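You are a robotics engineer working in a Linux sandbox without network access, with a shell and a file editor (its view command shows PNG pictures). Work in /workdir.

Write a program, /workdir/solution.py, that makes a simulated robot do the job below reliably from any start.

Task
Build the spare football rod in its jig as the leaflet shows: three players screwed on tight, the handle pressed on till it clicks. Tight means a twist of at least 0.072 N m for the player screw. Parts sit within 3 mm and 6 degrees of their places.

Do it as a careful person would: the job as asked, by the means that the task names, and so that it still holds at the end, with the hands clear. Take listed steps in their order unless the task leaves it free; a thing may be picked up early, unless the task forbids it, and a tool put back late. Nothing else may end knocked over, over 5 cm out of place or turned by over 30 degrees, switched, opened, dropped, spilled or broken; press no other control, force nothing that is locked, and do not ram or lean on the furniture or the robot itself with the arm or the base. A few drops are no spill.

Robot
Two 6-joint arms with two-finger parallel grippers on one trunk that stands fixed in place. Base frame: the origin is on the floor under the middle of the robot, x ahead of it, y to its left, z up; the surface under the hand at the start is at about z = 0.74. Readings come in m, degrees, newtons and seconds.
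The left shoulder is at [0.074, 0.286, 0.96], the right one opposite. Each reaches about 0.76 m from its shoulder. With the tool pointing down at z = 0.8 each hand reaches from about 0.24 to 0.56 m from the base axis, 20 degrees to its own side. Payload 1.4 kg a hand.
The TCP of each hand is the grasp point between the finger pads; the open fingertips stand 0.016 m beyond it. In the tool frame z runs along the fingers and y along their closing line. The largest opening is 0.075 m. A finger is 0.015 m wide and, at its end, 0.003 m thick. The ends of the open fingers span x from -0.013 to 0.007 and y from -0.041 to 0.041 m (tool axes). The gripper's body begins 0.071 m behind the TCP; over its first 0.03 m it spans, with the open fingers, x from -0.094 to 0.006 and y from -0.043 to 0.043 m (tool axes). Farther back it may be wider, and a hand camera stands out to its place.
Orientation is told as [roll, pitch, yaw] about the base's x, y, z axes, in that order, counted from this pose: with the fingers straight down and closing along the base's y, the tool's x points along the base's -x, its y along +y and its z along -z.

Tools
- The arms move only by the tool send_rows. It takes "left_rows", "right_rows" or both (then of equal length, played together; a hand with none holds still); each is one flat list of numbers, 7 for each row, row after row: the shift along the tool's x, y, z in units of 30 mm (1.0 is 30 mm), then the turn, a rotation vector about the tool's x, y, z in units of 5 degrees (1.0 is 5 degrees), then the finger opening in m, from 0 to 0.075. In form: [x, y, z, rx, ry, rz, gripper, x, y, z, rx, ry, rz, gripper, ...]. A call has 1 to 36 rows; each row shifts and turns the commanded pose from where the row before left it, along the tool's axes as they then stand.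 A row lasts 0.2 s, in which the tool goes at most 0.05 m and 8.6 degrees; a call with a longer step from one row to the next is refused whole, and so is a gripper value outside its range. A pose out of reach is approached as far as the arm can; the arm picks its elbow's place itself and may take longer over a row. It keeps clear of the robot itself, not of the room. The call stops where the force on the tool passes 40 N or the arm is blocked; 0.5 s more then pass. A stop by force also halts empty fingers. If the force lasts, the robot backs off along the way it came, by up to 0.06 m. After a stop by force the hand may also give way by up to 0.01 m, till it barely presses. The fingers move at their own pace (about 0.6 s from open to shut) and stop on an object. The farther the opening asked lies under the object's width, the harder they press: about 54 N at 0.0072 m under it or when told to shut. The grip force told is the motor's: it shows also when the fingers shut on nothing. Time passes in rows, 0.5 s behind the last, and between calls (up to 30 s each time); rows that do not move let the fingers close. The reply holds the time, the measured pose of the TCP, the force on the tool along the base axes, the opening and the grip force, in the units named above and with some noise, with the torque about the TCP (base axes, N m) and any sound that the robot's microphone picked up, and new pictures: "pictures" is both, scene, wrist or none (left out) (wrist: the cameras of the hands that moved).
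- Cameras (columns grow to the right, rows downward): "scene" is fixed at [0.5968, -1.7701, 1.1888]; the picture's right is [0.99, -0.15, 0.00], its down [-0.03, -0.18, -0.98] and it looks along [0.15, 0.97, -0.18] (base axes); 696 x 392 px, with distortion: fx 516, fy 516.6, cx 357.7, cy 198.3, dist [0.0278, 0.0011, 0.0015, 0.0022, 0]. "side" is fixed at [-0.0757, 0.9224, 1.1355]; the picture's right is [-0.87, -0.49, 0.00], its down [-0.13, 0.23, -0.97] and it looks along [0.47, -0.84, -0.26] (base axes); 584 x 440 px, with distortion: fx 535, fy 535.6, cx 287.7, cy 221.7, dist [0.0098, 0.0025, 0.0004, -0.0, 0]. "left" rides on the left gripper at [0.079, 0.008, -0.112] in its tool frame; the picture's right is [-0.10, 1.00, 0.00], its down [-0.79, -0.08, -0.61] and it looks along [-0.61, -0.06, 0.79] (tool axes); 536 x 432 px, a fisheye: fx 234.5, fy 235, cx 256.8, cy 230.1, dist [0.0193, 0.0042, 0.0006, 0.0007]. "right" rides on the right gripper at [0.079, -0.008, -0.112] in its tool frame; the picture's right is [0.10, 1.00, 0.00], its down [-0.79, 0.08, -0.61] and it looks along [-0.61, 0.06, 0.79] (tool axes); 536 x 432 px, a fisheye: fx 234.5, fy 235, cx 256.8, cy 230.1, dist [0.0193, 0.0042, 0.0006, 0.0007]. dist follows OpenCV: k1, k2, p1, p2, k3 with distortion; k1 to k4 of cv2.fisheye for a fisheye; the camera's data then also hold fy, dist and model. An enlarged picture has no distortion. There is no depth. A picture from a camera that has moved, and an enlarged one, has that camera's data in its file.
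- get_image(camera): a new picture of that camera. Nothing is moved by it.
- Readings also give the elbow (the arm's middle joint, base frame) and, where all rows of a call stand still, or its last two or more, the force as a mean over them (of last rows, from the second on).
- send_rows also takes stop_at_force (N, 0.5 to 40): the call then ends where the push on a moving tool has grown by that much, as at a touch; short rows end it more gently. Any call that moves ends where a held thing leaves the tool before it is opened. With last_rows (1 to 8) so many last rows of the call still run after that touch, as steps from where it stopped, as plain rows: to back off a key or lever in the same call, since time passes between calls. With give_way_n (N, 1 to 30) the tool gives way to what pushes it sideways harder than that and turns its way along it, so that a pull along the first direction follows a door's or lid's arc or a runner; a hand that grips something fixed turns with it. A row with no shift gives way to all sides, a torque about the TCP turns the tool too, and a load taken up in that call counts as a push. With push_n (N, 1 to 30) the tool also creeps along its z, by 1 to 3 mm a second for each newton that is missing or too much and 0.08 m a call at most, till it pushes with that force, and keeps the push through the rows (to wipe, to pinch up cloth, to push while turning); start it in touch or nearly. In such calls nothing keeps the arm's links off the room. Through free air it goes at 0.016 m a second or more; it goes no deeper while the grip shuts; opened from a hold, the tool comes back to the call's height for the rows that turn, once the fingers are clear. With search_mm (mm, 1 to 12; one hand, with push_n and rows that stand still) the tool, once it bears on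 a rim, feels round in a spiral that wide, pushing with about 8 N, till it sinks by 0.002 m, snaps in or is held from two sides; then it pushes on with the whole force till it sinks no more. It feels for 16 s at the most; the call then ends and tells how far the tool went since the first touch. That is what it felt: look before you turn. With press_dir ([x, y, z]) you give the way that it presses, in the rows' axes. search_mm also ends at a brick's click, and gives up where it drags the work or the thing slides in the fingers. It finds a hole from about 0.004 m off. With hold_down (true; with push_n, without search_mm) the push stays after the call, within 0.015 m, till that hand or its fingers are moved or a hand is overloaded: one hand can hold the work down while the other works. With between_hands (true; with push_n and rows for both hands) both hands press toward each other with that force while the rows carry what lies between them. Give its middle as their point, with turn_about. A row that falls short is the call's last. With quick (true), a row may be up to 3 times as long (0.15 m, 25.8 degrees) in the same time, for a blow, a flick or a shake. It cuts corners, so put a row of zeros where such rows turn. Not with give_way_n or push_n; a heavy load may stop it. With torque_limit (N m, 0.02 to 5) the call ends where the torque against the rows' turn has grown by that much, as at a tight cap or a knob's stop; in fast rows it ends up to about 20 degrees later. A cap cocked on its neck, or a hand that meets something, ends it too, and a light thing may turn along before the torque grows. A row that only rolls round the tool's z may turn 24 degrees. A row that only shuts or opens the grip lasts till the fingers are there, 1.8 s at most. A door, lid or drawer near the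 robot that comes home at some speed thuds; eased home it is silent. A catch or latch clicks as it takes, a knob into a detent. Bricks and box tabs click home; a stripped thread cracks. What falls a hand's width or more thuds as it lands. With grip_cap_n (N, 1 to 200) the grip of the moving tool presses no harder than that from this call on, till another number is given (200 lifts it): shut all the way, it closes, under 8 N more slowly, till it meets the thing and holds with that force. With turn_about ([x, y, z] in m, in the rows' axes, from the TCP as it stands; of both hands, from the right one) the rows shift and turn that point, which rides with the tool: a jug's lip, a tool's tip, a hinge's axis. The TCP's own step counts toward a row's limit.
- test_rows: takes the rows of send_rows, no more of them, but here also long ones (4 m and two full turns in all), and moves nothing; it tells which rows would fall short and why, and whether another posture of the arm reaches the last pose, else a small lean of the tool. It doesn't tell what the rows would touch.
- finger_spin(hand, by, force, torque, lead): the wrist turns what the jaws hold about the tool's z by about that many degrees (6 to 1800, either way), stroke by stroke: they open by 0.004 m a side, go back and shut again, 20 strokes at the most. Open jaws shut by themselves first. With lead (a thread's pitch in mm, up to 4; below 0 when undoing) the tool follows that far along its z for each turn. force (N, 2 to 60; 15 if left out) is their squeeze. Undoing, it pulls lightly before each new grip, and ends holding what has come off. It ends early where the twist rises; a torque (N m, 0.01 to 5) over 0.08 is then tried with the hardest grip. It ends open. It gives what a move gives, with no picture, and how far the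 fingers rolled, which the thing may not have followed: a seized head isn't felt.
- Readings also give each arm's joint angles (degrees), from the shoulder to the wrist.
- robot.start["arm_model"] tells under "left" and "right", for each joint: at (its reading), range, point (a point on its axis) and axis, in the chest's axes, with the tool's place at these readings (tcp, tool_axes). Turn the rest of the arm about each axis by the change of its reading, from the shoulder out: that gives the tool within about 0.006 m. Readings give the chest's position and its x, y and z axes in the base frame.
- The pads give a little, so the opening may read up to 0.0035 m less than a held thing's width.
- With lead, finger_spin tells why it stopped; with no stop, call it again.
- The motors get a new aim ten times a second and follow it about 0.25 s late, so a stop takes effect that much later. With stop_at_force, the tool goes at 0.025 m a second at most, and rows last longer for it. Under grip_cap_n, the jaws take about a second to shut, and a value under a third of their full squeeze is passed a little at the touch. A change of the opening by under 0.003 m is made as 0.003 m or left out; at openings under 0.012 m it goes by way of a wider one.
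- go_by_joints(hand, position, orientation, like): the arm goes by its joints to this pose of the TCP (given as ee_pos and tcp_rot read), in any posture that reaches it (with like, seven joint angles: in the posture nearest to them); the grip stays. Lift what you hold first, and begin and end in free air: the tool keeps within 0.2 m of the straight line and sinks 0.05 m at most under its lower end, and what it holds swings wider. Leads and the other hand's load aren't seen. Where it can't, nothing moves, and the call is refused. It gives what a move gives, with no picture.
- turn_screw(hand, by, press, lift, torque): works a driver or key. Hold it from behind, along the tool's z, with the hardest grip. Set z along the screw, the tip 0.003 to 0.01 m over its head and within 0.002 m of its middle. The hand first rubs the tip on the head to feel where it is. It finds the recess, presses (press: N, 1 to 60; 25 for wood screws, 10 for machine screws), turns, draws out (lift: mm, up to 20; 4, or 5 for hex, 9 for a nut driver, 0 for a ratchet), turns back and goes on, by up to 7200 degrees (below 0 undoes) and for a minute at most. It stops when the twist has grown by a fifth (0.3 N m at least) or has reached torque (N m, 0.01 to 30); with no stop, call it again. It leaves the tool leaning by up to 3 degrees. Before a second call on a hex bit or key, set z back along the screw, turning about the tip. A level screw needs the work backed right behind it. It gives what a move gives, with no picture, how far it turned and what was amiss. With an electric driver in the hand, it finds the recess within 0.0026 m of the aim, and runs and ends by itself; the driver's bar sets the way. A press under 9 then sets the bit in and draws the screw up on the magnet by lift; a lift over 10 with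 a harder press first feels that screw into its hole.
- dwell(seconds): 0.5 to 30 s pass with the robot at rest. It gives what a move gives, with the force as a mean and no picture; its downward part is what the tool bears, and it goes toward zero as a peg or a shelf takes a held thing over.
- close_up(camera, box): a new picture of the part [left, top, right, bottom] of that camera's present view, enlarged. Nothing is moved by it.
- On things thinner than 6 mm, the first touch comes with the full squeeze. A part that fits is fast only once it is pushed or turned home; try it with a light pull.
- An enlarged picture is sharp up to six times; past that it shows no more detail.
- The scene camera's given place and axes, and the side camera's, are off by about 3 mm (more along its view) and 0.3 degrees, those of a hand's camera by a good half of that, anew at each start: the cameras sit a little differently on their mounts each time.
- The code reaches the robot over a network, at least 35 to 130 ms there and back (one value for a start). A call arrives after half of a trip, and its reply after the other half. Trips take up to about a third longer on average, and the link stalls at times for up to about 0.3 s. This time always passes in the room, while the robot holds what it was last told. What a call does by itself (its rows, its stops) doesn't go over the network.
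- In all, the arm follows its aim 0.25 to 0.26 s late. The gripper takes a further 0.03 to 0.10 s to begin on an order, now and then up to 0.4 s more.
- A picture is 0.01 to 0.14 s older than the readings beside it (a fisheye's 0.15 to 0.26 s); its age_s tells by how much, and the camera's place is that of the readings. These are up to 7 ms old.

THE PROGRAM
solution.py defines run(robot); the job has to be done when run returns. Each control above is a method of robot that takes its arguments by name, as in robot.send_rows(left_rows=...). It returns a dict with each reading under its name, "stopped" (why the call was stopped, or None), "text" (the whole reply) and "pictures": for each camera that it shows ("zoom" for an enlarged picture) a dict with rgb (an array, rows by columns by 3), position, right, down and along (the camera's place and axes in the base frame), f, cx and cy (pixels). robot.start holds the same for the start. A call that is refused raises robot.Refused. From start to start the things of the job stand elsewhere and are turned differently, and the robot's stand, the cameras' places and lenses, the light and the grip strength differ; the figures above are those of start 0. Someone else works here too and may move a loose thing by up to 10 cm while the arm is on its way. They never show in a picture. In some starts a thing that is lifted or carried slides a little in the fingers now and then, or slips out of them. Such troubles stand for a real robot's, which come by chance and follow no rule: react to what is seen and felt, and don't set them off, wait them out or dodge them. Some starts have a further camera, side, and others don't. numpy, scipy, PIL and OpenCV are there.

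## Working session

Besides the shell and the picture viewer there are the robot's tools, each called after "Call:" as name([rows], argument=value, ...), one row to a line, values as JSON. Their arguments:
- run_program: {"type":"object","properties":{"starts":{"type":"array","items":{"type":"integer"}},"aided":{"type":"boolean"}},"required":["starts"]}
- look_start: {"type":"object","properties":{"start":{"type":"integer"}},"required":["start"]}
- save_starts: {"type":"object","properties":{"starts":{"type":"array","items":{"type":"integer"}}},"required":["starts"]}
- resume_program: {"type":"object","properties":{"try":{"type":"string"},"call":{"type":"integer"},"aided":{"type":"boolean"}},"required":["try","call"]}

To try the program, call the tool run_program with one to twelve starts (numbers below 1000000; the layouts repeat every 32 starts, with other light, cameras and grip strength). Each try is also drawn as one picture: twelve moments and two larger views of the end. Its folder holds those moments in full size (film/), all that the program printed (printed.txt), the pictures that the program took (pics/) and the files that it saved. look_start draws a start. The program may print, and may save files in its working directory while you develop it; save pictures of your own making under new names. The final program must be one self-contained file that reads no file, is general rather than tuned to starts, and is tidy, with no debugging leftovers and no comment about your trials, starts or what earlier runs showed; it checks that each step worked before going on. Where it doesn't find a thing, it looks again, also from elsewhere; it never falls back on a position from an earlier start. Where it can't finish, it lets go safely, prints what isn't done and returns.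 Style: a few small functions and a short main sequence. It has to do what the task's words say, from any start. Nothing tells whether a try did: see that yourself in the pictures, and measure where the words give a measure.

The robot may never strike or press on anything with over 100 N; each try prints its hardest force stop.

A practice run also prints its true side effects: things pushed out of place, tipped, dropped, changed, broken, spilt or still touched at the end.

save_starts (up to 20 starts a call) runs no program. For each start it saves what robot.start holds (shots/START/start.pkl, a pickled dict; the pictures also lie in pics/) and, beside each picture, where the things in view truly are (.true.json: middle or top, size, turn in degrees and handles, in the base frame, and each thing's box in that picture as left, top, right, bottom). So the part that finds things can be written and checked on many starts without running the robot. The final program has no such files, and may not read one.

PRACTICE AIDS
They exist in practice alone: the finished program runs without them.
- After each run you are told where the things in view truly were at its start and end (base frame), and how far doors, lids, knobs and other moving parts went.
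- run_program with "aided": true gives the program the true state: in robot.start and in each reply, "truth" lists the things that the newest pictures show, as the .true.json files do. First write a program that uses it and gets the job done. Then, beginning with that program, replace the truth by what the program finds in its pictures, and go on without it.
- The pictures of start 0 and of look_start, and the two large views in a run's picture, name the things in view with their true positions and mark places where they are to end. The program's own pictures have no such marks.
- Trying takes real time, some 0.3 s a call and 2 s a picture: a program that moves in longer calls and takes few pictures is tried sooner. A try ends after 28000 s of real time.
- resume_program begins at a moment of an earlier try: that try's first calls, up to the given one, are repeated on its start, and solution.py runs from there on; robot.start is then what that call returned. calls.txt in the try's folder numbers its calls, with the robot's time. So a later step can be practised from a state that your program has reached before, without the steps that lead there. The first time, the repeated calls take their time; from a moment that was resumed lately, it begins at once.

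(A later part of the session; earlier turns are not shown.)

```bash
cd /workdir; cat src/e_bench.py src/g_carry.py src/i_main.py
```

```text
# ---------------------------------------------------------------- the bench and the ways over it

ABOVE, LEFT, RIGHT, NEARSIDE = (0, -15), (-70, 20), (70, 20), (0, 25)


class Thing:
    def __init__(self, shape, T):
        self.shape, self.T, self.placed, self.troubles, self.shunned = shape, T, False, 0, []

    def __iter__(self):
        return iter((self.shape, self.T))

    def boxes(self):
        return [apply(self.T, list(itertools.product(*solid.T))) for solid in self.shape.solids]

    def skin(self):
        return np.vstack([grid(*solid, 0.012) for solid in self.shape.solids])


class Relief:
    """How high things stand over each mm of the table, with three widths of margin."""
    CORNER, SIZE = np.array([-0.45, -0.85]), np.array([900, 1700])

    def __init__(self, things):
        top = np.full(self.SIZE, TABLE - 1.5 * MM, np.float32)
        for box in sorted((box for thing in things for box in thing.boxes()), key=lambda box: box[:, 2].max()):
            cv2.fillConvexPoly(top, cv2.convexHull(self.cell(box)[:, ::-1].astype(np.int32)), box[:, 2].max())
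        self.tight, self.easy, self.wide = (cv2.dilate(top, np.ones((n, n), np.uint8)) for n in (2, 7, 25))
        self.wide += 6 * MM

    def cell(self, points):
        return np.clip((points[..., :2] - self.CORNER) / MM + 0.5, 0, self.SIZE - 1).astype(int)

    def room(self, heights, points):
        """How far each set of points stays above the things."""
        cell = self.cell(points)
        return (points[..., 2] - heights[cell[..., 0], cell[..., 1]]).min(-1)

    def admits(self, arm, q, opening, heights, load=None, margin=0):
        """Whether the arm is in reach and clear at each of these readings; the fingertips and their load keep over `heights`."""
        fine = arm.reaches(q)
        tool, chain = arm.at(q[fine]), frames(q[fine] + arm.error[OFFSET])
        opening, margin = (np.broadcast_to(value, fine.shape)[fine] for value in (opening, margin))
        over_shanks = self.easy if heights is self.tight else self.wide
        parts = [(over, finger(side, opening[:, None, None], part)) for over, part in ((heights, BLADE), (over_shanks, SHANK)) for side in (1, -1)]
        parts += [(self.wide, WRIST)] + ([] if load is None else [(heights, load)])
        room = [self.room(over, apply(tool, part)) for over, part in parts]
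        room += [self.room(self.wide, apply(link, part) + arm.error[BASE]) for link, part in zip(chain[2:], (FOREARM, WRIST_MOTOR))]
        fine[fine] = np.min(room, 0) > margin
        return fine


class Bench:
    """The two arms and all that is known to be on the table."""

    def __init__(self, robot):
        self.arms = [Arm(robot, 'left'), Arm(robot, 'right')]
        self.things, self.doubtful, self.done, self.busy, self.surveys = [], [], set(), None, 0
        self.sides, self.rng = [ABOVE, RIGHT, LEFT, NEARSIDE], np.random.default_rng(0)
        self.jig, self.unseen = self.add(JIG, np.eye(4)), self.add(UNSEEN, shift(z=TABLE))

    def add(self, shape, T):
        self.things.append(Thing(shape, T))
        return self.things[-1]

    def all(self, shape):
        return [thing for thing in self.things if thing.shape is shape]

    def loose(self, shape):
        return [thing for thing in self.all(shape) if not thing.placed]

    def lacks(self, shape):
        return len(self.all(shape)) < (3 if shape in (BACK, FRONT, SCREW) else 1)

    def but(self, *skip):
        return [thing for thing in self.things if thing not in skip]

    def travel(self, arm, *goals):
        """Takes the arm to the first of these readings to which there is a clear way; the other arm makes room."""
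        for other in self.arms:
            if other is not arm and not other.parked:
                self.park(other)
        self.route(arm, goals)
        arm.parked = False

    def park(self, arm):
        self.route(arm, [np.array([55 * arm.side, 0, 105, 75, 0, 0.0])])
        arm.parked = True

    def route(self, arm, goals):
        relief, up = Relief(self.but(arm.held)), np.array([0, -1, 0, 0.5, 0, 0])
        load = apply(arm.hold, arm.held.skin()) if arm.held else None
        for _, goal, size in itertools.product(range(3), goals, (0, 2, 4, 7, 11, 16, 24, 34)):
            detours = size * (up + 0.45 * self.rng.normal(size=(24, 2, 6)) * (np.arange(24) > 0)[:, None, None])
            for detour in detours[:1 if size == 0 else None]:
                corners = [arm.q, *(detour + [arm.q, goal]), goal]
                way = np.vstack([np.linspace(a, b, int(np.abs((b - a) / STRIDE).max()) + 2)[1:] for a, b in zip(corners, corners[1:])])
                out = np.minimum(*(apart(forward(way), forward(q))[0] for q in (arm.q, goal)))
                middle, margin = out > 0.02, np.clip(0.4 * (out - 0.03), 0, 0.022)
                if (relief.admits(arm, way[middle], arm.width, relief.wide, load, margin[middle]).all()
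                        and relief.admits(arm, way[:-1][~middle[:-1]][1:], arm.width, relief.tight, load).all()):
                    with contextlib.suppress(OutOfReach):
                        return arm.follow(np.vstack([way[1:-1:2], goal]))
                    break
        raise Trouble('no clear way was found')

    def fix(self, arm, view):
        return arm.fix(view, self.but(self.jig, self.unseen))

    def look_at(self, point, distance, radius, side=ABOVE, arms=None):
        """An enlarged view round a point, from as near as an arm gets to that `side`: the hand's yaw and tilt."""
        relief, best = Relief(self.things), []
        for farther, arm in itertools.product((0, 0.05, 0.11), arms or self.arms):
            bearing = np.degrees(np.arctan2(*(point - arm.error[BASE])[1::-1]))
            yaw, tilt = (a.ravel() for a in np.meshgrid(np.arange(-90, 91, 15.0), np.arange(-20, 51, 5.0)))
            hands = hand_at(np.zeros(3), bearing + yaw, tilt)
            sight = apply(hands, CAMERA + np.linspace(0, distance + farther, 60)[:, None] * unit((-0.27, 0, 1)))
            hands, sight = pose(p=point - sight[:, -1]) @ hands, sight + point - sight[:, -1:]
            q = arm.joints(hands)
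            cost = np.abs(tilt - side[1]) + 0.15 * np.abs(yaw - side[0]) + 8 * arm.parked + 500 * farther
            for heights in (relief.tight, relief.easy, relief.wide - 6 * MM):
                cost += np.clip(-3000 * relief.room(heights, np.where(sight[..., 2:] > point[2] + 0.018, sight, sight[:, :1])), 0, 25)
            cost += 1000 * ~(relief.admits(arm, q, arm.width, relief.wide) & (spare(q) > 4))
            best.append((cost.min(), q[np.argsort(cost)[:min(8, np.sum(cost < 1000))]], arm))
        cost, q, arm = min(best, key=lambda b: b[0])
        if cost > 1000:
            raise Trouble('no arm can look there')
        self.travel(arm, *q)
        view = arm.look(round_about(point, radius))
        self.fix(arm, view)
        return view


# ---------------------------------------------------------------- taking things and putting them down

HOVER, PUSH = 40 * MM, 35 * MM
ALONG_SCREW = turn(Y, 90) @ turn(Z, 180) @ shift(x=4 * MM, z=-10 * MM)


class Grips:
    """Ways to hold a thing: the tool's `poses` in the thing's frame, the same once the jaws have `shut`, the `widths`
    between the pads, the `openings` on the way in and what each `costs`. Only the `fine` ones serve to build with;
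    by then the tool sits on the thing as `used` tells."""

    def __init__(self, shape, *families, used=None):
        low, high = np.swapaxes(shape.solids, 0, 1) + [[[-MM]], [[MM]]]
        rows = [row for row in itertools.chain(*families)
                for points in [apply(row[0], np.vstack([finger(side, row[3], BLADE) for side in (1, -1)]))[:, None]]
                if not ((points > low) & (points < high)).all(-1).any()]
        self.poses, self.shut, self.widths, self.openings, self.costs, self.fine = map(np.array, zip(*rows))
        self.used = self.poses if used is None else np.broadcast_to(used, self.poses.shape)


def flat_grips(x, low, width, yaws, skews, tilts, leans, fine):
    """Grips across a thing at x that keep the fingertips over the height `low`."""
    for yaw, skew, tilt, lean, gap in itertools.product(yaws, skews, tilts, leans, (16, 8)):
        sine, cosine = np.abs(np.sin(np.radians([skew, tilt, lean]))), np.cos(np.radians(skew))
        opening = (width + gap + 16 * sine[0]) / cosine + 12 * sine[2]
        tip = np.array([x, 0, low + 6 * sine[1] + opening / 2 * sine[2]]) * MM
        cost = abs(tilt - tilts[0]) / 10 + abs(lean) / 3 + abs(skew) / 5 + (gap < 10) * 2 + (not fine) * 2 + (width < 6) * 2
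        yield hand_at(tip, yaw + skew, tilt, lean), hand_at(tip, yaw, tilt, lean), width * MM, min(opening, 75) * MM, cost, fine


def half_grips(shape, low, tips, *more):
    tilts, skews = (5, -20, -10, 0, 10, 15, 20, 25, 30, 35, 40, 45), (0, 15, -15, 30, -30)
    return Grips(shape, flat_grips(-17, tips, 30, (0, 180), (0,), tilts, (0,), True),
                 flat_grips(-16, low + 2, 30, (0, 180), skews, tilts, (0, 10, -10), False),
                 flat_grips(-50, low + 1.5, 15.7, (0, 180), skews, tilts, (0, 10, -10), False),
                 *(flat_grips(*family, (90, -90), (0,), tilts, (0,), False) for family in more))


def rod_grips():
    for tilt, lean, depth in itertools.product((0, -10, 10, 20), range(-50, 51, 5), (8, 6.5, 5)):
        T = hand_at(-36 * MM * X, 180, tilt, lean) @ shift(z=depth * MM)
        yield T, T, 16 * MM, 24 * MM, abs(lean) / 15 + abs(tilt) / 10 - depth / 2 + 4, True


def handle_grips():
    tilts = (0, -10, 10, 20, 30)
    return Grips(HANDLE, *(flat_grips(x, -9, 31, (180,), (0,), (20, 15, 25, 10), (0,), True) for x in (18, 8)),
                 *(flat_grips(x, -9, 31, (0, 180), (0, 15, -15), tilts, (0,), False) for x in (0, -25, 25)))


def screw_grips():
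    """To build with, a screw is held by its head, with its tip toward the camera and the hand leaning away from it."""
    flat = inv(lying(4.8, 4.35)) @ shift(z=TABLE)
    for tilt, gap in itertools.product((-22, -27, -16, -10, -5), (12, 7)):
        T = flat @ hand_at(2 * MM * X, 180, tilt) @ shift(x=6 * MM)
        yield T, T, 9 * MM, (9 + gap) * MM, abs(tilt + 22) / 4 + (gap < 10) * 2, True
    tilts, across, leans = (0, -20, -10, 10, 20, 30, 35, 40, 45, 50), ((0, 180), (0, 15, -15, 30, -30, 45, -45)), (0, 10, -10)
    for x, thickness, yaws, skews, leans in ((5, 9, *across, leans), (13, 5, *across, leans + (20, -20)), (24, 5, *across, leans),
                                         (15.5, 31, (90, -90), (0, 15, -15), (0,))):
        for T, _, width, opening, cost, _ in flat_grips(x, 0, thickness, yaws, skews, tilts, leans, False):
            T = flat @ pose(p=(1.6 + 9.7 * T[2, 0]) * MM * unit(T[:3, 0] * (1, 1, 0))) @ T
            if opening * abs(T[2, 1]) < 6.5 * MM:
                yield T, T, width, opening, cost + 15 * abs(T[2, 1]), False


GRIPS = {BACK: half_grips(BACK, -14, -6, (22, -6, 28)), FRONT: half_grips(FRONT, 0, 5, (-2.5, 11, 39)),
         RESTING_ROD: Grips(RESTING_ROD, rod_grips()), SCREW: Grips(SCREW, screw_grips(), used=ALONG_SCREW), HANDLE: handle_grips()}
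GRIPS[ROD] = GRIPS[RESTING_ROD]


def strain(arm, relief, tools, openings):
    """What it costs an arm to come down to each of these poses; infinite where it cannot."""
    q, above = arm.joints(tools), arm.joints(pose(p=HOVER * upward(tools)) @ tools)
    openings = np.broadcast_to(openings, tools.shape[:-2])
    cost = np.maximum(12 - np.minimum(spare(q), spare(above)), 0) / 2
    fine = (cost < 4.5) & arm.reaches(above)
    fine[fine] = relief.admits(arm, q[fine], openings[fine], relief.tight)
    cost[fine] += 5 * ~relief.admits(arm, q[fine], openings[fine], relief.easy)
    return np.where(fine, cost, np.inf)


def free_places(thing, relief):
    """Places on the table, at any heading, where the thing would lie well clear of all else."""
    x, y, yaw = np.meshgrid(np.arange(NEAR[0] + 0.03, 0.1, 0.025), np.arange(NEAR[1] + 0.1, FAR[1] - 0.08, 0.03), np.arange(0, 360, 30.0))
    places = (shift(x, y) @ turn(Z, yaw) @ LOOKS[thing.shape][0]).reshape(-1, 4, 4)
    points = apply(places, thing.skin()[::5]) * (1, 1, 0) + (TABLE + 7 * MM) * Z
    clear = np.all([relief.room(relief.wide, points + step) > 0 for step in round_about(0, 0.008)], 0)
    return places[clear & (points[..., 0].min(-1) > NEAR[0] + 0.012)]


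def plan(bench, thing, goals, later=()):
    """Chooses a thing's next move: to one of its goals, or else to a place on the table from which it can be taken
    to one. `later` are things that will be in the way by then. Gives the cost, arm, grip, place and whether it is a goal."""
    grips, now, then = GRIPS[thing.shape], Relief(bench.but(thing)), Relief(bench.but(thing) + list(later))
    arms, fine = bench.arms, np.flatnonzero(grips.fine)
    costs = grips.costs + 2 * thing.troubles * bench.rng.random(len(grips.costs))
    failed = sum(12 * (apart(thing.T @ grips.poses, tool)[1] < 18) for tool in thing.shunned)
    take = np.array([strain(arm, now, thing.T @ grips.poses, grips.openings) + costs + failed for arm in arms])
    give = np.full(take.shape + (len(goals),), np.inf)
    for k, arm in enumerate(arms):
        give[k, fine] = strain(arm, then, goals @ grips.used[fine, None], grips.openings[fine, None])
    direct = take[..., None] + give + (np.inf if later else 0)
    k, n, goal = np.unravel_index(direct.argmin(), direct.shape)
    best = direct.min(), arms[k], n, goals[goal], True
    if best[0] > 12 and thing.shape not in (ROD, RESTING_ROD):
        places = free_places(thing, then)
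        way = 10 * (apart(places, thing.T)[0] + apart(places, goals[0])[0])
        places, way = places[np.argsort(way)[:900]], np.sort(way)[:900]
        legs = []
        for leg in (take, give.min(-1) + costs):
            pairs = [(k, n) for k in (0, 1) for n in np.argsort(leg[k])[:8] if np.isfinite(leg[k, n])]
            legs.append((pairs, np.array([strain(arms[k], then, places @ grips.shut[n], grips.openings[n]) + leg[k, n] for k, n in pairs])))
        (pairs, first), (_, second) = legs
        if len(first) and len(second):
            total = first + second.min(0) + way + 4
            pair, place = np.unravel_index(total.argmin(), total.shape)
            if total.min() < best[0]:
                best = total.min(), arms[pairs[pair][0]], pairs[pair][1], places[place], False
    return best


def handiest(bench, shape, goals):
    """The loose thing of a kind that lies in the way at its goal, or else is the easiest to bring there.
    One that gave much trouble on the table is sought afresh."""
    doubtful = [thing for thing in bench.loose(shape) if thing.troubles > 2 and (shape is SCREW or thing.T[2, 3] < -0.02)]
    bench.things, bench.doubtful = bench.but(*doubtful), bench.doubtful + [thing.T for thing in doubtful]
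    for look in (survey, find_on_board):
        if not bench.loose(shape):
            look(bench)
    if not bench.loose(shape):
        raise Trouble('the part was not found')
    away = {thing: apart(thing.T, goals[0])[0] for thing in bench.loose(shape)}
    return min(away, key=lambda thing: (away[thing] > 0.045, plan(bench, thing, goals)[0] + 10 * away[thing] + 3 * thing.troubles))


def is_there(bench, view, thing, radius, turned=180):
    """Finds a thing at or near its old place; one that lies on the jig may lie aslant."""
    if thing.shape in (ROD, RESTING_ROD):
        return thing.shape is RESTING_ROD and refine(bench, view, thing, doubt((0.6, 2, 0.5), (0.2, 0.1, 0.2)))
    if thing.shape is SCREW:
        near = turned < 90 and refine(bench, view, thing, doubt((5, 5, 0.1), (0.1, 0.1, 4), shift(x=-15 * MM)), least=0.64)
    else:
        doubts = [doubt((3, 3, 1.5), (1, 1, 3))] + [doubt((6, 10, 4), (6, 4, 6))] * bool(thing.T[2, 3] > -0.01)
        near = any(refine(bench, view, thing, unsure) for unsure in doubts)
    return near or find_near(bench, view, thing, radius, turned)


def seek(bench, thing):
    """Looks where a thing lies now: at its old place, and round it from other sides."""
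    before = thing.T
    for radius, side in ((0.02, ABOVE), (0.11, ABOVE), (0.11, RIGHT), (0.11, LEFT), (0.11, NEARSIDE)):
        middle = apply(thing.T, thing.skin().mean(0))
        view = bench.look_at(middle, 0.2 + radius, (0.05 if thing.shape is SCREW else 0.1) + radius / 2, side)
        if is_there(bench, view, thing, radius):
            if apart(before, thing.T)[0] > 0.02:
                thing.shunned = []
            for block in bench.all(SCREW_BLOCK) + bench.all(TOOL_BLOCK):
                if apart(block.T, thing.T)[0] < 0.15:
                    refine(bench, view, block, doubt((4, 4, 0.5), (0.2, 0.2, 0.5)))
            return find_bore(bench, thing) if thing.shape is HANDLE else None
    bench.things.remove(thing)
    raise Trouble('it is not where it was')


def around(thing):
    return np.vstack(thing.boxes())


def check_hold(bench, arm, view, unsure):
    """Sees how the held thing sits in the hand."""
    if not any(refine(bench, view, arm.held, unsure * size ** 2) for size in (1, 4)):
        raise Trouble('it does not sit right in the hand')
    arm.hold = inv(arm.tool) @ arm.held.T


def sliding(arm):
    """How a thing may slide and turn between the pads."""
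    return doubt((1.5, 0.5, 1.5), (1, 3, 1), shift(z=-0.01) @ arm.hold)


def reach_for(bench, arm, thing, n):
    """Brings the open fingers round a thing, for its nth grip, looking twice on the way."""
    grips, small = GRIPS[thing.shape], thing.shape is SCREW
    grip, up, planned = grips.poses[n], upward(thing.T @ grips.poses[n]), thing.T
    bench.travel(arm, arm.joints(pose(p=HOVER * up) @ thing.T @ grip))
    arm.wide = grips.openings[n]
    arm.grip(arm.wide)
    for lift in (16 * MM, 0):
        view = arm.look(around(thing), 20)
        hidden = small and view.without(bench.but(thing)).sees(view.project(around(thing))).mean() < 0.7
        if hidden or not is_there(bench, view, thing, 0.012, 24):
            if not hidden and thing.shape not in (ROD, RESTING_ROD):
                raise Trouble('it is not where it was')
            bench.fix(arm, view)
        if np.greater(apart(planned, thing.T), (0.013, 15)).any():
            thing.shunned = []
            raise Trouble('it has moved')
        arm.land(pose(p=lift * up) @ thing.T @ grip, (3 if lift else 1.3) * MM, small and not lift)
    note('grip', arm, thing, grip)
    if apart(arm.tool, thing.T @ grip)[0] > 7 * MM:
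        raise Trouble('the hand does not get down to it')


def take(bench, arm, thing, n):
    """Shuts the hand on a thing that lies there, with its nth grip."""
    grips = GRIPS[thing.shape]
    grip, (under, over) = grips.poses[n], (3.7, 2) if grips.fine[n] else (7.5, 12)
    thing.shunned.append(thing.T @ grip)
    reach_for(bench, arm, thing, n)
    if thing.shape is SCREW:
        if not grips.fine[n]:
            arm.grip(max(grips.widths[n] + 5 * MM, 13 * MM))
        thing.T = shift(z=apply(arm.tool, TIP * Z)[2] - apply(thing.T @ grip, TIP * Z)[2]) @ thing.T
    off = untwist(inv(thing.T @ grip) @ arm.tool) * (1, 0, 1, 0, 1, 0)
    arm.grip(0)
    note('width', arm.width)
    if not max(grips.widths[n] - under * MM, 1.2 * EMPTY) < arm.width < grips.widths[n] + over * MM:
        raise Trouble('the fingers did not shut on it')
    arm.held, arm.hold, arm.source, thing.shunned = thing, inv(grips.shut[n] @ twist(off)), thing.T, []
    arm.carry()


def lift(bench, arm):
    """Lifts the held thing off the table, drawing it out first if something stands over it."""
    relief, skin = Relief(bench.but(arm.held)), apply(arm.held.T, arm.held.skin())
    steps = np.vstack([np.zeros(3)] + [size * turn(Z, np.arange(0, 360, 45))[:, :3, 0] for size in (0.005, 0.01, 0.02)])
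    aside = steps[np.argmax(relief.room(relief.easy, skin + steps[:, None] + 8 * MM * Z) > 0)]
    if aside.any():
        arm.glide(pose(p=aside + MM * Z) @ arm.tool, step=0.003)
    arm.rise(HOVER * Z)


def let_go(arm, place=None):
    """Opens the hand and takes it clear; what it held then lies at `place`."""
    if place is not None:
        arm.held.T = place
    arm.held = None
    arm.send([arm.aim] * 3, arm.wide, load=np.zeros((2, 3)))
    if arm.tool[2, 3] < 0.045:
        arm.rise(HOVER * upward(arm.tool), step=0.006)


def lay(bench, arm, place):
    """Lays the held thing on the table."""
    bench.travel(arm, arm.joints(shift(z=HOVER) @ place @ inv(arm.hold)))
    arm.glide(shift(z=-1.5 * MM) @ place @ inv(arm.hold), step=0.004)
    let_go(arm, place)


def carry_over(arm, place):
    """Lifts the held rod over all else and carries it, level, to above a place."""
    for T in (arm.held.T, place):
        arm.glide(shift(z=38 * MM - T[2, 3]) @ T @ inv(arm.hold), step=0.008)


def awkwardness(bench, relief, shape, T):
    """What the five best grips on a thing at T cost on average; 30 if there is none."""
    grips = GRIPS[shape]
    costs = [strain(arm, relief, T @ grips.poses, grips.openings) + grips.costs for arm in bench.arms]
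    return np.minimum(np.sort(costs, axis=None)[:5], 30).mean()


def ways_out(bench, thing, relief):
    """The clear ways over the table that take a thing to where grips get at it better, and what each costs."""
    skin, now = apply(thing.T, thing.skin()), awkwardness(bench, relief, thing.shape, thing.T)
    for way in turn(Z, heading(thing.T) + np.arange(0, 360, 22.5))[:, :3, 0]:
        costs = []
        for length in np.arange(1, 9) * PUSH / 2:
            if relief.room(relief.tight, skin + length * way + 4 * MM * Z) < 0 or min(costs, default=30) < 10:
                break
            costs.append(awkwardness(bench, relief, thing.shape, pose(p=length * way) @ thing.T))
        if min(costs, default=now) < now - 3:
            yield way, np.min(costs + 2 * np.arange(len(costs))) + 6 * abs(way @ thing.T[:3, 0])


def plan_push(bench, thing):
    """Chooses how the shut fingers can push a thing, with as steep a face as may be: the arm, its first pose and the way."""
    relief, crowded, skin = Relief(bench.but(thing)), Relief(bench.things), apply(thing.T, thing.skin())
    yaw, tilt, lean = (a.ravel() for a in np.meshgrid(np.arange(0, 360, 15.0), np.arange(-25, 51, 7.5), np.arange(-55, 56, 5.0)))
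    middle, best, hands = skin.mean(0), [(np.inf,)], hand_at(np.zeros(3), yaw, tilt, lean)
    blade = apply(hands, np.vstack([finger(side, 0, BLADE) for side in (1, -1)]))
    height = blade[..., 2] - blade[..., 2].min(1, keepdims=True)
    for way, price in ways_out(bench, thing, relief):
        foot, brow = (np.where(height < top, blade @ way, -1).max(1) for top in (2.5 * MM, 12 * MM))
        rear = ((skin - middle) @ way)[np.abs((skin - middle) @ np.cross(Z, way)) < 0.012].min()
        starts = pose(p=middle * (1, 1, 0) + np.outer(rear - brow - 3 * MM, way) + np.outer(TABLE - blade[..., 2].min(1), Z)) @ hands
        for arm in bench.arms:
            cost = strain(arm, crowded, starts, 0) + price + (brow - foot) / MM + (np.abs(tilt) + np.abs(lean)) / 20
            for part in (0.3, 0.6, 1.2):
                cost[cost < np.inf] += strain(arm, relief, pose(p=part * PUSH * way) @ starts[cost < np.inf], 0) / 3
            best.append((cost.min() + 3 * bench.rng.random(), arm, starts[cost.argmin()], way))
    cost, *push = min(best, key=lambda b: b[0])
    return push if np.isfinite(cost) else None


def push_out(bench, thing, arm, start, way):
    """Pushes a thing that is hard to get at out into the open."""
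    note('PUSH OUT', arm.hand, place_text(thing.T), place_text(start @ inv(pose(DOWN))), way)
    arm.wide, before = 0, thing.T
    arm.grip(0)
    bench.travel(arm, arm.joints(pose(p=HOVER * upward(start)) @ start))
    is_there(bench, arm.look(around(thing), 20), thing, 0.012, 24)
    start = pose(p=np.subtract(*apply(np.array([thing.T, before]), [thing.skin().mean(0)])[:, 0]) * (1, 1, 0)) @ start
    arm.land(pose(p=16 * MM * upward(start)) @ start, 3 * MM)
    arm.land(start, 3 * MM, touch=True)
    arm.glide(pose(p=1.25 * PUSH * way - 4 * MM * Z) @ start, step=0.003)
    thing.T, thing.shunned = pose(p=0.7 * PUSH * way) @ thing.T, []
    let_go(arm)


def move(bench, thing, goals, later=()):
    """Takes a thing up. If the hand can then bring it to one of its goals, gives that arm and goal; else lays it handier."""
    seek(bench, thing)
    cost, arm, n, place, direct = plan(bench, thing, goals, later)
    awkward = awkwardness(bench, Relief(bench.but(thing)), thing.shape, thing.T) > 19 - 4 * thing.troubles
    push = awkward and plan_push(bench, thing)
    if push:
        return push_out(bench, thing, *push)
    if np.isinf(cost):
        raise Trouble('no hand gets at it')
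    note('plan', arm, thing, n, place, direct, cost)
    take(bench, arm, thing, n)
    lift(bench, arm)
    return (arm, place) if direct else lay(bench, arm, place)


def fetch(bench, shape, goals):
    """Brings a loose thing of a kind into a hand that can take it to one of its goals; gives that arm and goal."""
    thing = bench.busy = handiest(bench, shape, goals)
    for _ in range(8):
        taken = move(bench, thing, goals)
        if taken:
            return taken
    raise Trouble('it could not be taken')


def put_aside(bench, arm):
    """Lays the held thing on a free place, as flat and as low as the hand's hold on it allows."""
    thing, relief, ways = arm.held, Relief(bench.but(arm.held)), []
    places = free_places(thing, relief)
    places = places[np.argsort(apart(places, thing.T)[0])[:1500]]
    for pitch, gap in ((0, 0), (0, 5), (20, 3), (40, 3), (60, 3), (-20, 3), (0, 12)):
        tilted = places @ turn(Y, pitch)
        tilted = shift(z=TABLE + gap * MM - apply(tilted[0], thing.skin())[:, 2].min()) @ tilted
        cost = strain(arm, relief, tilted @ inv(arm.hold), arm.wide) + 20 * apart(places, thing.T)[0] + bench.rng.random(len(places))
        ways.append((cost.min() + abs(pitch) / 3 + gap, tilted[cost.argmin()], places[cost.argmin()]))
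    cost, tilted, place = min(ways, key=lambda way: way[0])
    if np.isinf(cost):
        raise Trouble('no place was found to lay it down')
    lay(bench, arm, tilted)
    thing.T = place


def free_hands(bench):
    """Lays down what a hand still holds, and takes the hands clear."""
    for arm in bench.arms:
        thing = arm.held
        if thing and arm.width < EMPTY:
            let_go(arm, shift(*thing.T[:2, 3]) @ turn(Z, heading(thing.T)) @ LOOKS.get(thing.shape, [np.eye(4)])[0])
        elif thing and thing.shape is ROD:
            carry_over(arm, arm.source)
            arm.glide(arm.source @ inv(arm.hold), step=0.004)
            let_go(arm, arm.source)
        elif thing:
            if thing.T[2, 3] < 0.05:
                lift(bench, arm)
            put_aside(bench, arm)
        elif not arm.parked:
            let_go(arm)


# ---------------------------------------------------------------- the job

PLAYERS = (('left', NESTS[0]), ('right', NESTS[2]), ('middle', NESTS[1]))
STEPS = {(calibrate,): 'finding the jig', (survey,): 'finding the parts',
         **{(place_half, BACK, y): 'the %s back half' % name for name, y in PLAYERS},
         (clear_way,): 'making way for the rod', (lay_rod,): 'the rod',
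         **{(place_half, FRONT, y): 'the %s front half' % name for name, y in PLAYERS},
         **{(set_screw, y): 'setting the %s screw' % name for name, y in PLAYERS},
         **{(tighten, y): 'tightening the %s screw' % name for name, y in PLAYERS},
         (press_handle,): 'the handle'}


def attempt(bench, name, step, *arguments):
    """Tries a step; says whether it worked."""
    note('step', bench, name)
    try:
        step(bench, *arguments)
    except (Trouble, ValueError, cv2.error) as trouble:
        print('%s: %s' % (name, trouble))
        note('TROUBLE', name, trouble)
        return False
    return True


def withdraw(bench):
    free_hands(bench)
    for arm in bench.arms:
        bench.park(arm)


def work(bench):
    """Goes on with the first step that is not done, till all are done or one has failed too often; gives the rest."""
    failures = collections.Counter()
    while True:
        undone = [step for step in STEPS if step not in bench.done]
        if not undone or failures[undone[0]] == 12:
            return [STEPS[step] for step in undone]
        if attempt(bench, STEPS[undone[0]], *undone[0]):
            bench.done.add(undone[0])
            continue
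        failures[undone[0]] += 1
        if bench.busy:
            bench.busy.troubles += 1
        if not any(attempt(bench, 'freeing the hands', free_hands) for _ in range(4)):
            return [STEPS[step] for step in STEPS if step not in bench.done]


def run(robot):
    bench = Bench(robot)
    undone = work(bench)
    any(attempt(bench, 'taking the hands clear', withdraw) for _ in range(3))
    print('Not done: %s.' % ', '.join(undone) if undone else 'The rod is built.')
```

```bash
cd /workdir; cat dev/hooks.py dev/h.py show.py mkstate.py; ls runs/052_start100 | head -20; grep -n -E "TROUBLE|HEARD|STOPPED|END|BUG|STEP" runs/052_start100/notes.txt | head -60
```

```text
# ---- dev hooks
import pickle, warnings, traceback; warnings.simplefilter("ignore")
np.set_printoptions(precision=2, suppress=True, linewidth=200)
LOG, MOVES, CTX, STATES = [], [], {}, {}
def mm(T):
    d = untwist(T); return np.r_[d[:3] * 1000, np.degrees(d[3:])].round(1)
def dump():
    pickle.dump(LOG, open('log.pkl', 'wb')); pickle.dump(MOVES, open('moves.pkl', 'wb')); pickle.dump(STATES, open('states.pkl', 'wb'))
_send = Arm.send
def send_logged(self, aims, *a, **k):
    q0, aim0 = self.q, self.aim
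    try:
        return _send(self, aims, *a, **k)
    finally:
        MOVES.append(dict(n=CTX['robot'].n, hand=self.hand, q0=q0, aim0=aim0, aims=np.atleast_2d(aims), q=self.q, aim=self.aim, force=self.reply[self.hand + '_force'], torque=self.reply[self.hand + '_torque'], told=self.told, tool=self.tool, width=self.width, clock=self.reply['clock']))
Arm.send = send_logged
class Spy:
    def __init__(self, robot):
        self._r, self.start, self.Refused, self.truth, self.n, self.pics = robot, robot.start, robot.Refused, robot.start.get('truth'), 0, 0
    def __getattr__(self, name):
        def call(**k):
            self.n += 1
            r = getattr(self._r, name)(**k)
            self.pics += len(r.get('pictures') or ())
            if r.get('truth'): self.truth = r['truth']
            if r.get('heard'): say('HEARD', r['heard'])
            if r.get('stopped') and 'torque' not in r['stopped']: say('STOPPED', r['stopped'])
            return r
        return call
NAMES = {JIG: 'jig', BACK: 'back', FRONT: 'front', HANDLE: 'handle', ROD: 'rod', RESTING_ROD: 'rrod', SCREW: 'screw', SCREW_BLOCK: 'sblock', TOOL_BLOCK: 'tblock', SCREWDRIVER: 'driver', ROD_REST: 'rest', LEAFLET: 'leaflet', UNSEEN: 'unseen', ROD_END: 'end', LOOSE_ROD: 'lrod'}
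NOTES = open('notes.txt', 'w')
def say(*a):
    print('[%d]' % CTX['robot'].n, *a, file=NOTES, flush=True)
def place_text(T):
    return '(%.1f %.1f %.1f | %.1f %.1f %.1f)' % (*(T[:3, 3] * 1000), *Rotation.from_matrix(T[:3, :3]).as_euler('xyz', degrees=True))
def note(tag, *a):
    if tag in ('fix', 'refine', 'near'):
        view, thing, T, share = a
        if not hasattr(view, 'number'): view.number = len(LOG) - 1
        LOG[view.number]['items'].append((tag, NAMES.get(thing.shape, 'jig'), view.eye, thing.T, T, share))
        say('v%d' % view.number, tag, NAMES.get(thing.shape), '%.2f' % share, place_text(T), 'moved', mm(inv(thing.T) @ T))
    elif tag == 'plan':
        arm, thing, n, place, direct, cost = a; g = GRIPS[thing.shape]
        say('PLAN %.1f' % cost, arm.hand, NAMES[thing.shape], place_text(thing.T), 'grip', place_text(g.poses[n] @ inv(pose(DOWN))), round(g.openings[n], 4), 'to', place_text(place), direct)
    elif tag == 'grip':
        arm, thing, grip = a
        say('grip off', mm(inv(thing.T @ grip) @ arm.tool), 'q', arm.q.round(0))
    elif tag == 'step':
        bench, name = a; names = list(STEPS.values())
        if name in names:
            k = names.index(name); again = sum(1 for key in STATES if key % 100 == k)
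            say('STEP', k + 100 * again, name, 'clock', bench.arms[0].reply['clock'], bench.arms[1].reply['clock']); save_state(bench, k + 100 * again); dump()
            if k == 2 and not again:
                for t in bench.things: say('  ', NAMES[t.shape], place_text(t.T))
            if k == CTX.get('until'): raise SystemExit
    else:
        say(tag, *a)
        if tag == 'TROUBLE' and not isinstance(a[1], Trouble): say('BUG', traceback.format_exc())
_look = Arm.look
def look_logged(self, *a, **k):
    view = _look(self, *a, **k); view.number = len(LOG)
    LOG.append(dict(lens={k: v for k, v in view.lens.items() if k != 'rgb'}, pic=self.robot.pics - 1, eye=view.eye, free=cv2.imencode('.png', view.free)[1], items=[], truth=self.robot.truth, n=self.robot.n, tool=self.tool, hand=self.hand, width=self.width, q=self.q))
    return view
Arm.look = look_logged
def save_state(bench, k):
    arms = []
    for a in bench.arms:
        d = {k: v for k, v in a.__dict__.items() if k not in ('robot', 'reply', 'held')}; d['lens'] = {k: v for k, v in a.lens.items() if k != 'rgb'}
        d['held'] = bench.things.index(a.held) if a.held else None; arms.append(d)
    STATES[k] = pickle.dumps(dict(things=[(NAMES[t.shape], t.T, t.placed) for t in bench.things], arms=arms, n=CTX['robot'].n, k=k, sides=bench.sides, done=[list(STEPS).index(s) for s in bench.done], more=[(t.troubles, t.shunned) for t in bench.things]))
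def restore(robot, state):
    s = pickle.loads(state); shapes = {v: k for k, v in NAMES.items()}
    bench = Bench.__new__(Bench); bench.unseen = bench.busy = None; bench.arms = []; bench.things = []; bench.sides = s['sides']; bench.rng = np.random.default_rng(0); bench.surveys = 1; bench.doubtful = []
    for n, T, placed in s['things']:
        bench.add(shapes[n], T).placed = placed; bench.things[-1].turned = 0
        if n == 'unseen': bench.unseen = bench.things[-1]
    bench.jig = bench.things[0]; bench.done = {list(STEPS)[k] for k in s.get('done', range(s['k']))}
    for t, m in zip(bench.things, s.get('more', ())): t.troubles, t.shunned = m
    for d in s['arms']:
        a = Arm.__new__(Arm); a.__dict__.update(d); a.robot = robot; a.reply = robot.start; a.lens = dict(a.lens, rgb=np.zeros((432, 536, 3))); bench.arms.append(a)
        a.held = None if a.held is None else bench.things[a.held]
    return bench, s
_run = run
def run(robot):
    robot = CTX['robot'] = Spy(robot)
    try:
        if 'STATE' in globals():
            bench, s = restore(robot, STATE); robot.n = s['n']
            if 'experiment' in globals():
                return experiment(bench)
            undone = work(bench)
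            attempt(bench, 'taking the hands clear', withdraw); print('undone', undone[:1])
        else:
            _run(robot)
    except SystemExit:
        pass
    except Exception:
        say(traceback.format_exc()); print(traceback.format_exc()[-600:])
    finally:
        dump()
exec(open('/tmp/core.py').read()); exec(open('/workdir/dev/tools.py').read())
import sys
exec(open('/workdir/dev/h.py').read())
a=sys.argv; show(a[1],[int(x) for x in a[4:] if x!='bare'],cols=int(a[2]),scale=float(a[3]),bare='bare' in a)
import sys,base64,pickle
run,k=sys.argv[1],int(sys.argv[2])
s=pickle.load(open(f'/workdir/runs/{run}/states.pkl','rb'))[k]
until=f'CTX["until"] = {sys.argv[3]}\n' if len(sys.argv)>3 else ''
open('/workdir/dev/state.py','w').write('\nimport base64\nSTATE = base64.b64decode(%r)\n'%base64.b64encode(s)+until)
print('call',pickle.loads(s)['n'])
calls.txt
film
film.png
log.pkl
moves.pkl
notes.txt
pics
printed.txt
solution.py
states.pkl
1:[0] STEP 0 finding the jig clock 0.0 0.0
12:[34] STEP 1 finding the parts clock 33.2 57.1
31:[91] STEP 2 the left back half clock 155.0 169.3
66:[121] END [ 1.3 -0.4 -2.   0.3 -0.7 -0. ] astray 1.3
67:[121] STEP 3 the right back half clock 214.7 179.4
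95:[157] END [ 1.   0.  -0.   0.  -0.3  0.3] astray 0.6
96:[157] STEP 4 the middle back half clock 260.6 179.4
115:[182] END [ 1.3 -0.4 -2.1  0.4 -0.7 -0.1] astray 1.3
116:[182] STEP 5 making way for the rod clock 298.3 179.4
130:[220] STEP 6 the rod clock 305.3 353.5
138:[240] STOPPED stopped in row 9 (left hand): the held thing left the tool; the commanded pose is now the measured one
139:[241] TROUBLE the rod the arm was stopped: stopped in row 9 (left hand): the held thing left the tool; the commanded pose is now the measured one
140:[242] STEP 106 the rod clock 390.6 365.0
153:[271] TROUBLE the rod no grip was found for it
154:[274] STEP 206 the rod clock 450.4 418.8
167:[303] TROUBLE the rod no grip was found for it
168:[306] STEP 306 the rod clock 508.9 477.2
181:[335] TROUBLE the rod no grip was found for it
182:[338] STEP 406 the rod clock 567.5 536.2
195:[367] TROUBLE the rod no grip was found for it
196:[370] STEP 506 the rod clock 626.5 595.0
236:[440] END [ 0.4 -0.1  0.   3.3 -0.  -0. ]
237:[440] STEP 7 the left front half clock 738.5 653.8
256:[466] END [ 0.  -0.9 -0.3  0.3 -0.2 -0.1] astray 0.9
257:[466] STEP 8 the right front half clock 772.8 653.8
277:[497] END [0.4 0.8 0.2 0.3 0.  0.3] astray 1.0
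278:[497] STEP 9 the middle front half clock 778.3 817.0
297:[527] END [-0.1  0.   0.1  0.5  0.1 -0.2] astray 0.3
298:[527] STEP 10 setting the left screw clock 861.9 827.8
348:[602] END gap 0.004119047180149256
349:[602] STEP 11 setting the right screw clock 976.6 919.3
359:[620] TROUBLE setting the right screw the fingers did not shut on it
360:[623] STEP 111 setting the right screw clock 982.8 1015.2
370:[638] TROUBLE setting the right screw it is not where it was
371:[639] STEP 211 setting the right screw clock 982.8 1034.9
416:[715] END gap 0.0045964662790260544
417:[715] STEP 12 setting the middle screw clock 982.8 1143.4
438:[784] TROUBLE setting the middle screw the part was not found
439:[785] STEP 112 setting the middle screw clock 1270.5 1253.5
469:[870] TROUBLE setting the middle screw it is not where it was
470:[871] STEP 212 setting the middle screw clock 1419.6 1391.2
494:[944] TROUBLE setting the middle screw the part was not found
495:[945] STEP 312 setting the middle screw clock 1545.4 1523.1
525:[1028] TROUBLE setting the middle screw it is not where it was
526:[1029] STEP 412 setting the middle screw clock 1682.8 1653.8
546:[1094] TROUBLE setting the middle screw the part was not found
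547:[1095] STEP 512 setting the middle screw clock 1805.5 1788.5
577:[1180] TROUBLE setting the middle screw it is not where it was
578:[1181] STEP 612 setting the middle screw clock 1955.3 1926.7
611:[1266] TROUBLE setting the middle screw it is not where it was
612:[1267] STEP 712 setting the middle screw clock 2099.7 2071.0
643:[1350] TROUBLE setting the middle screw it is not where it was
644:[1351] STEP 812 setting the middle screw clock 2234.8 2205.9
665:[1420] TROUBLE setting the middle screw the part was not found
666:[1421] STEP 912 setting the middle screw clock 2359.7 2342.7
686:[1489] TROUBLE setting the middle screw the part was not found
687:[1490] STEP 1012 setting the middle screw clock 2447.0 2476.7
720:[1573] TROUBLE setting the middle screw it is not where it was
721:[1574] STEP 1112 setting the middle screw clock 2618.7 2590.2
751:[1654] TROUBLE setting the middle screw it is not where it was
```

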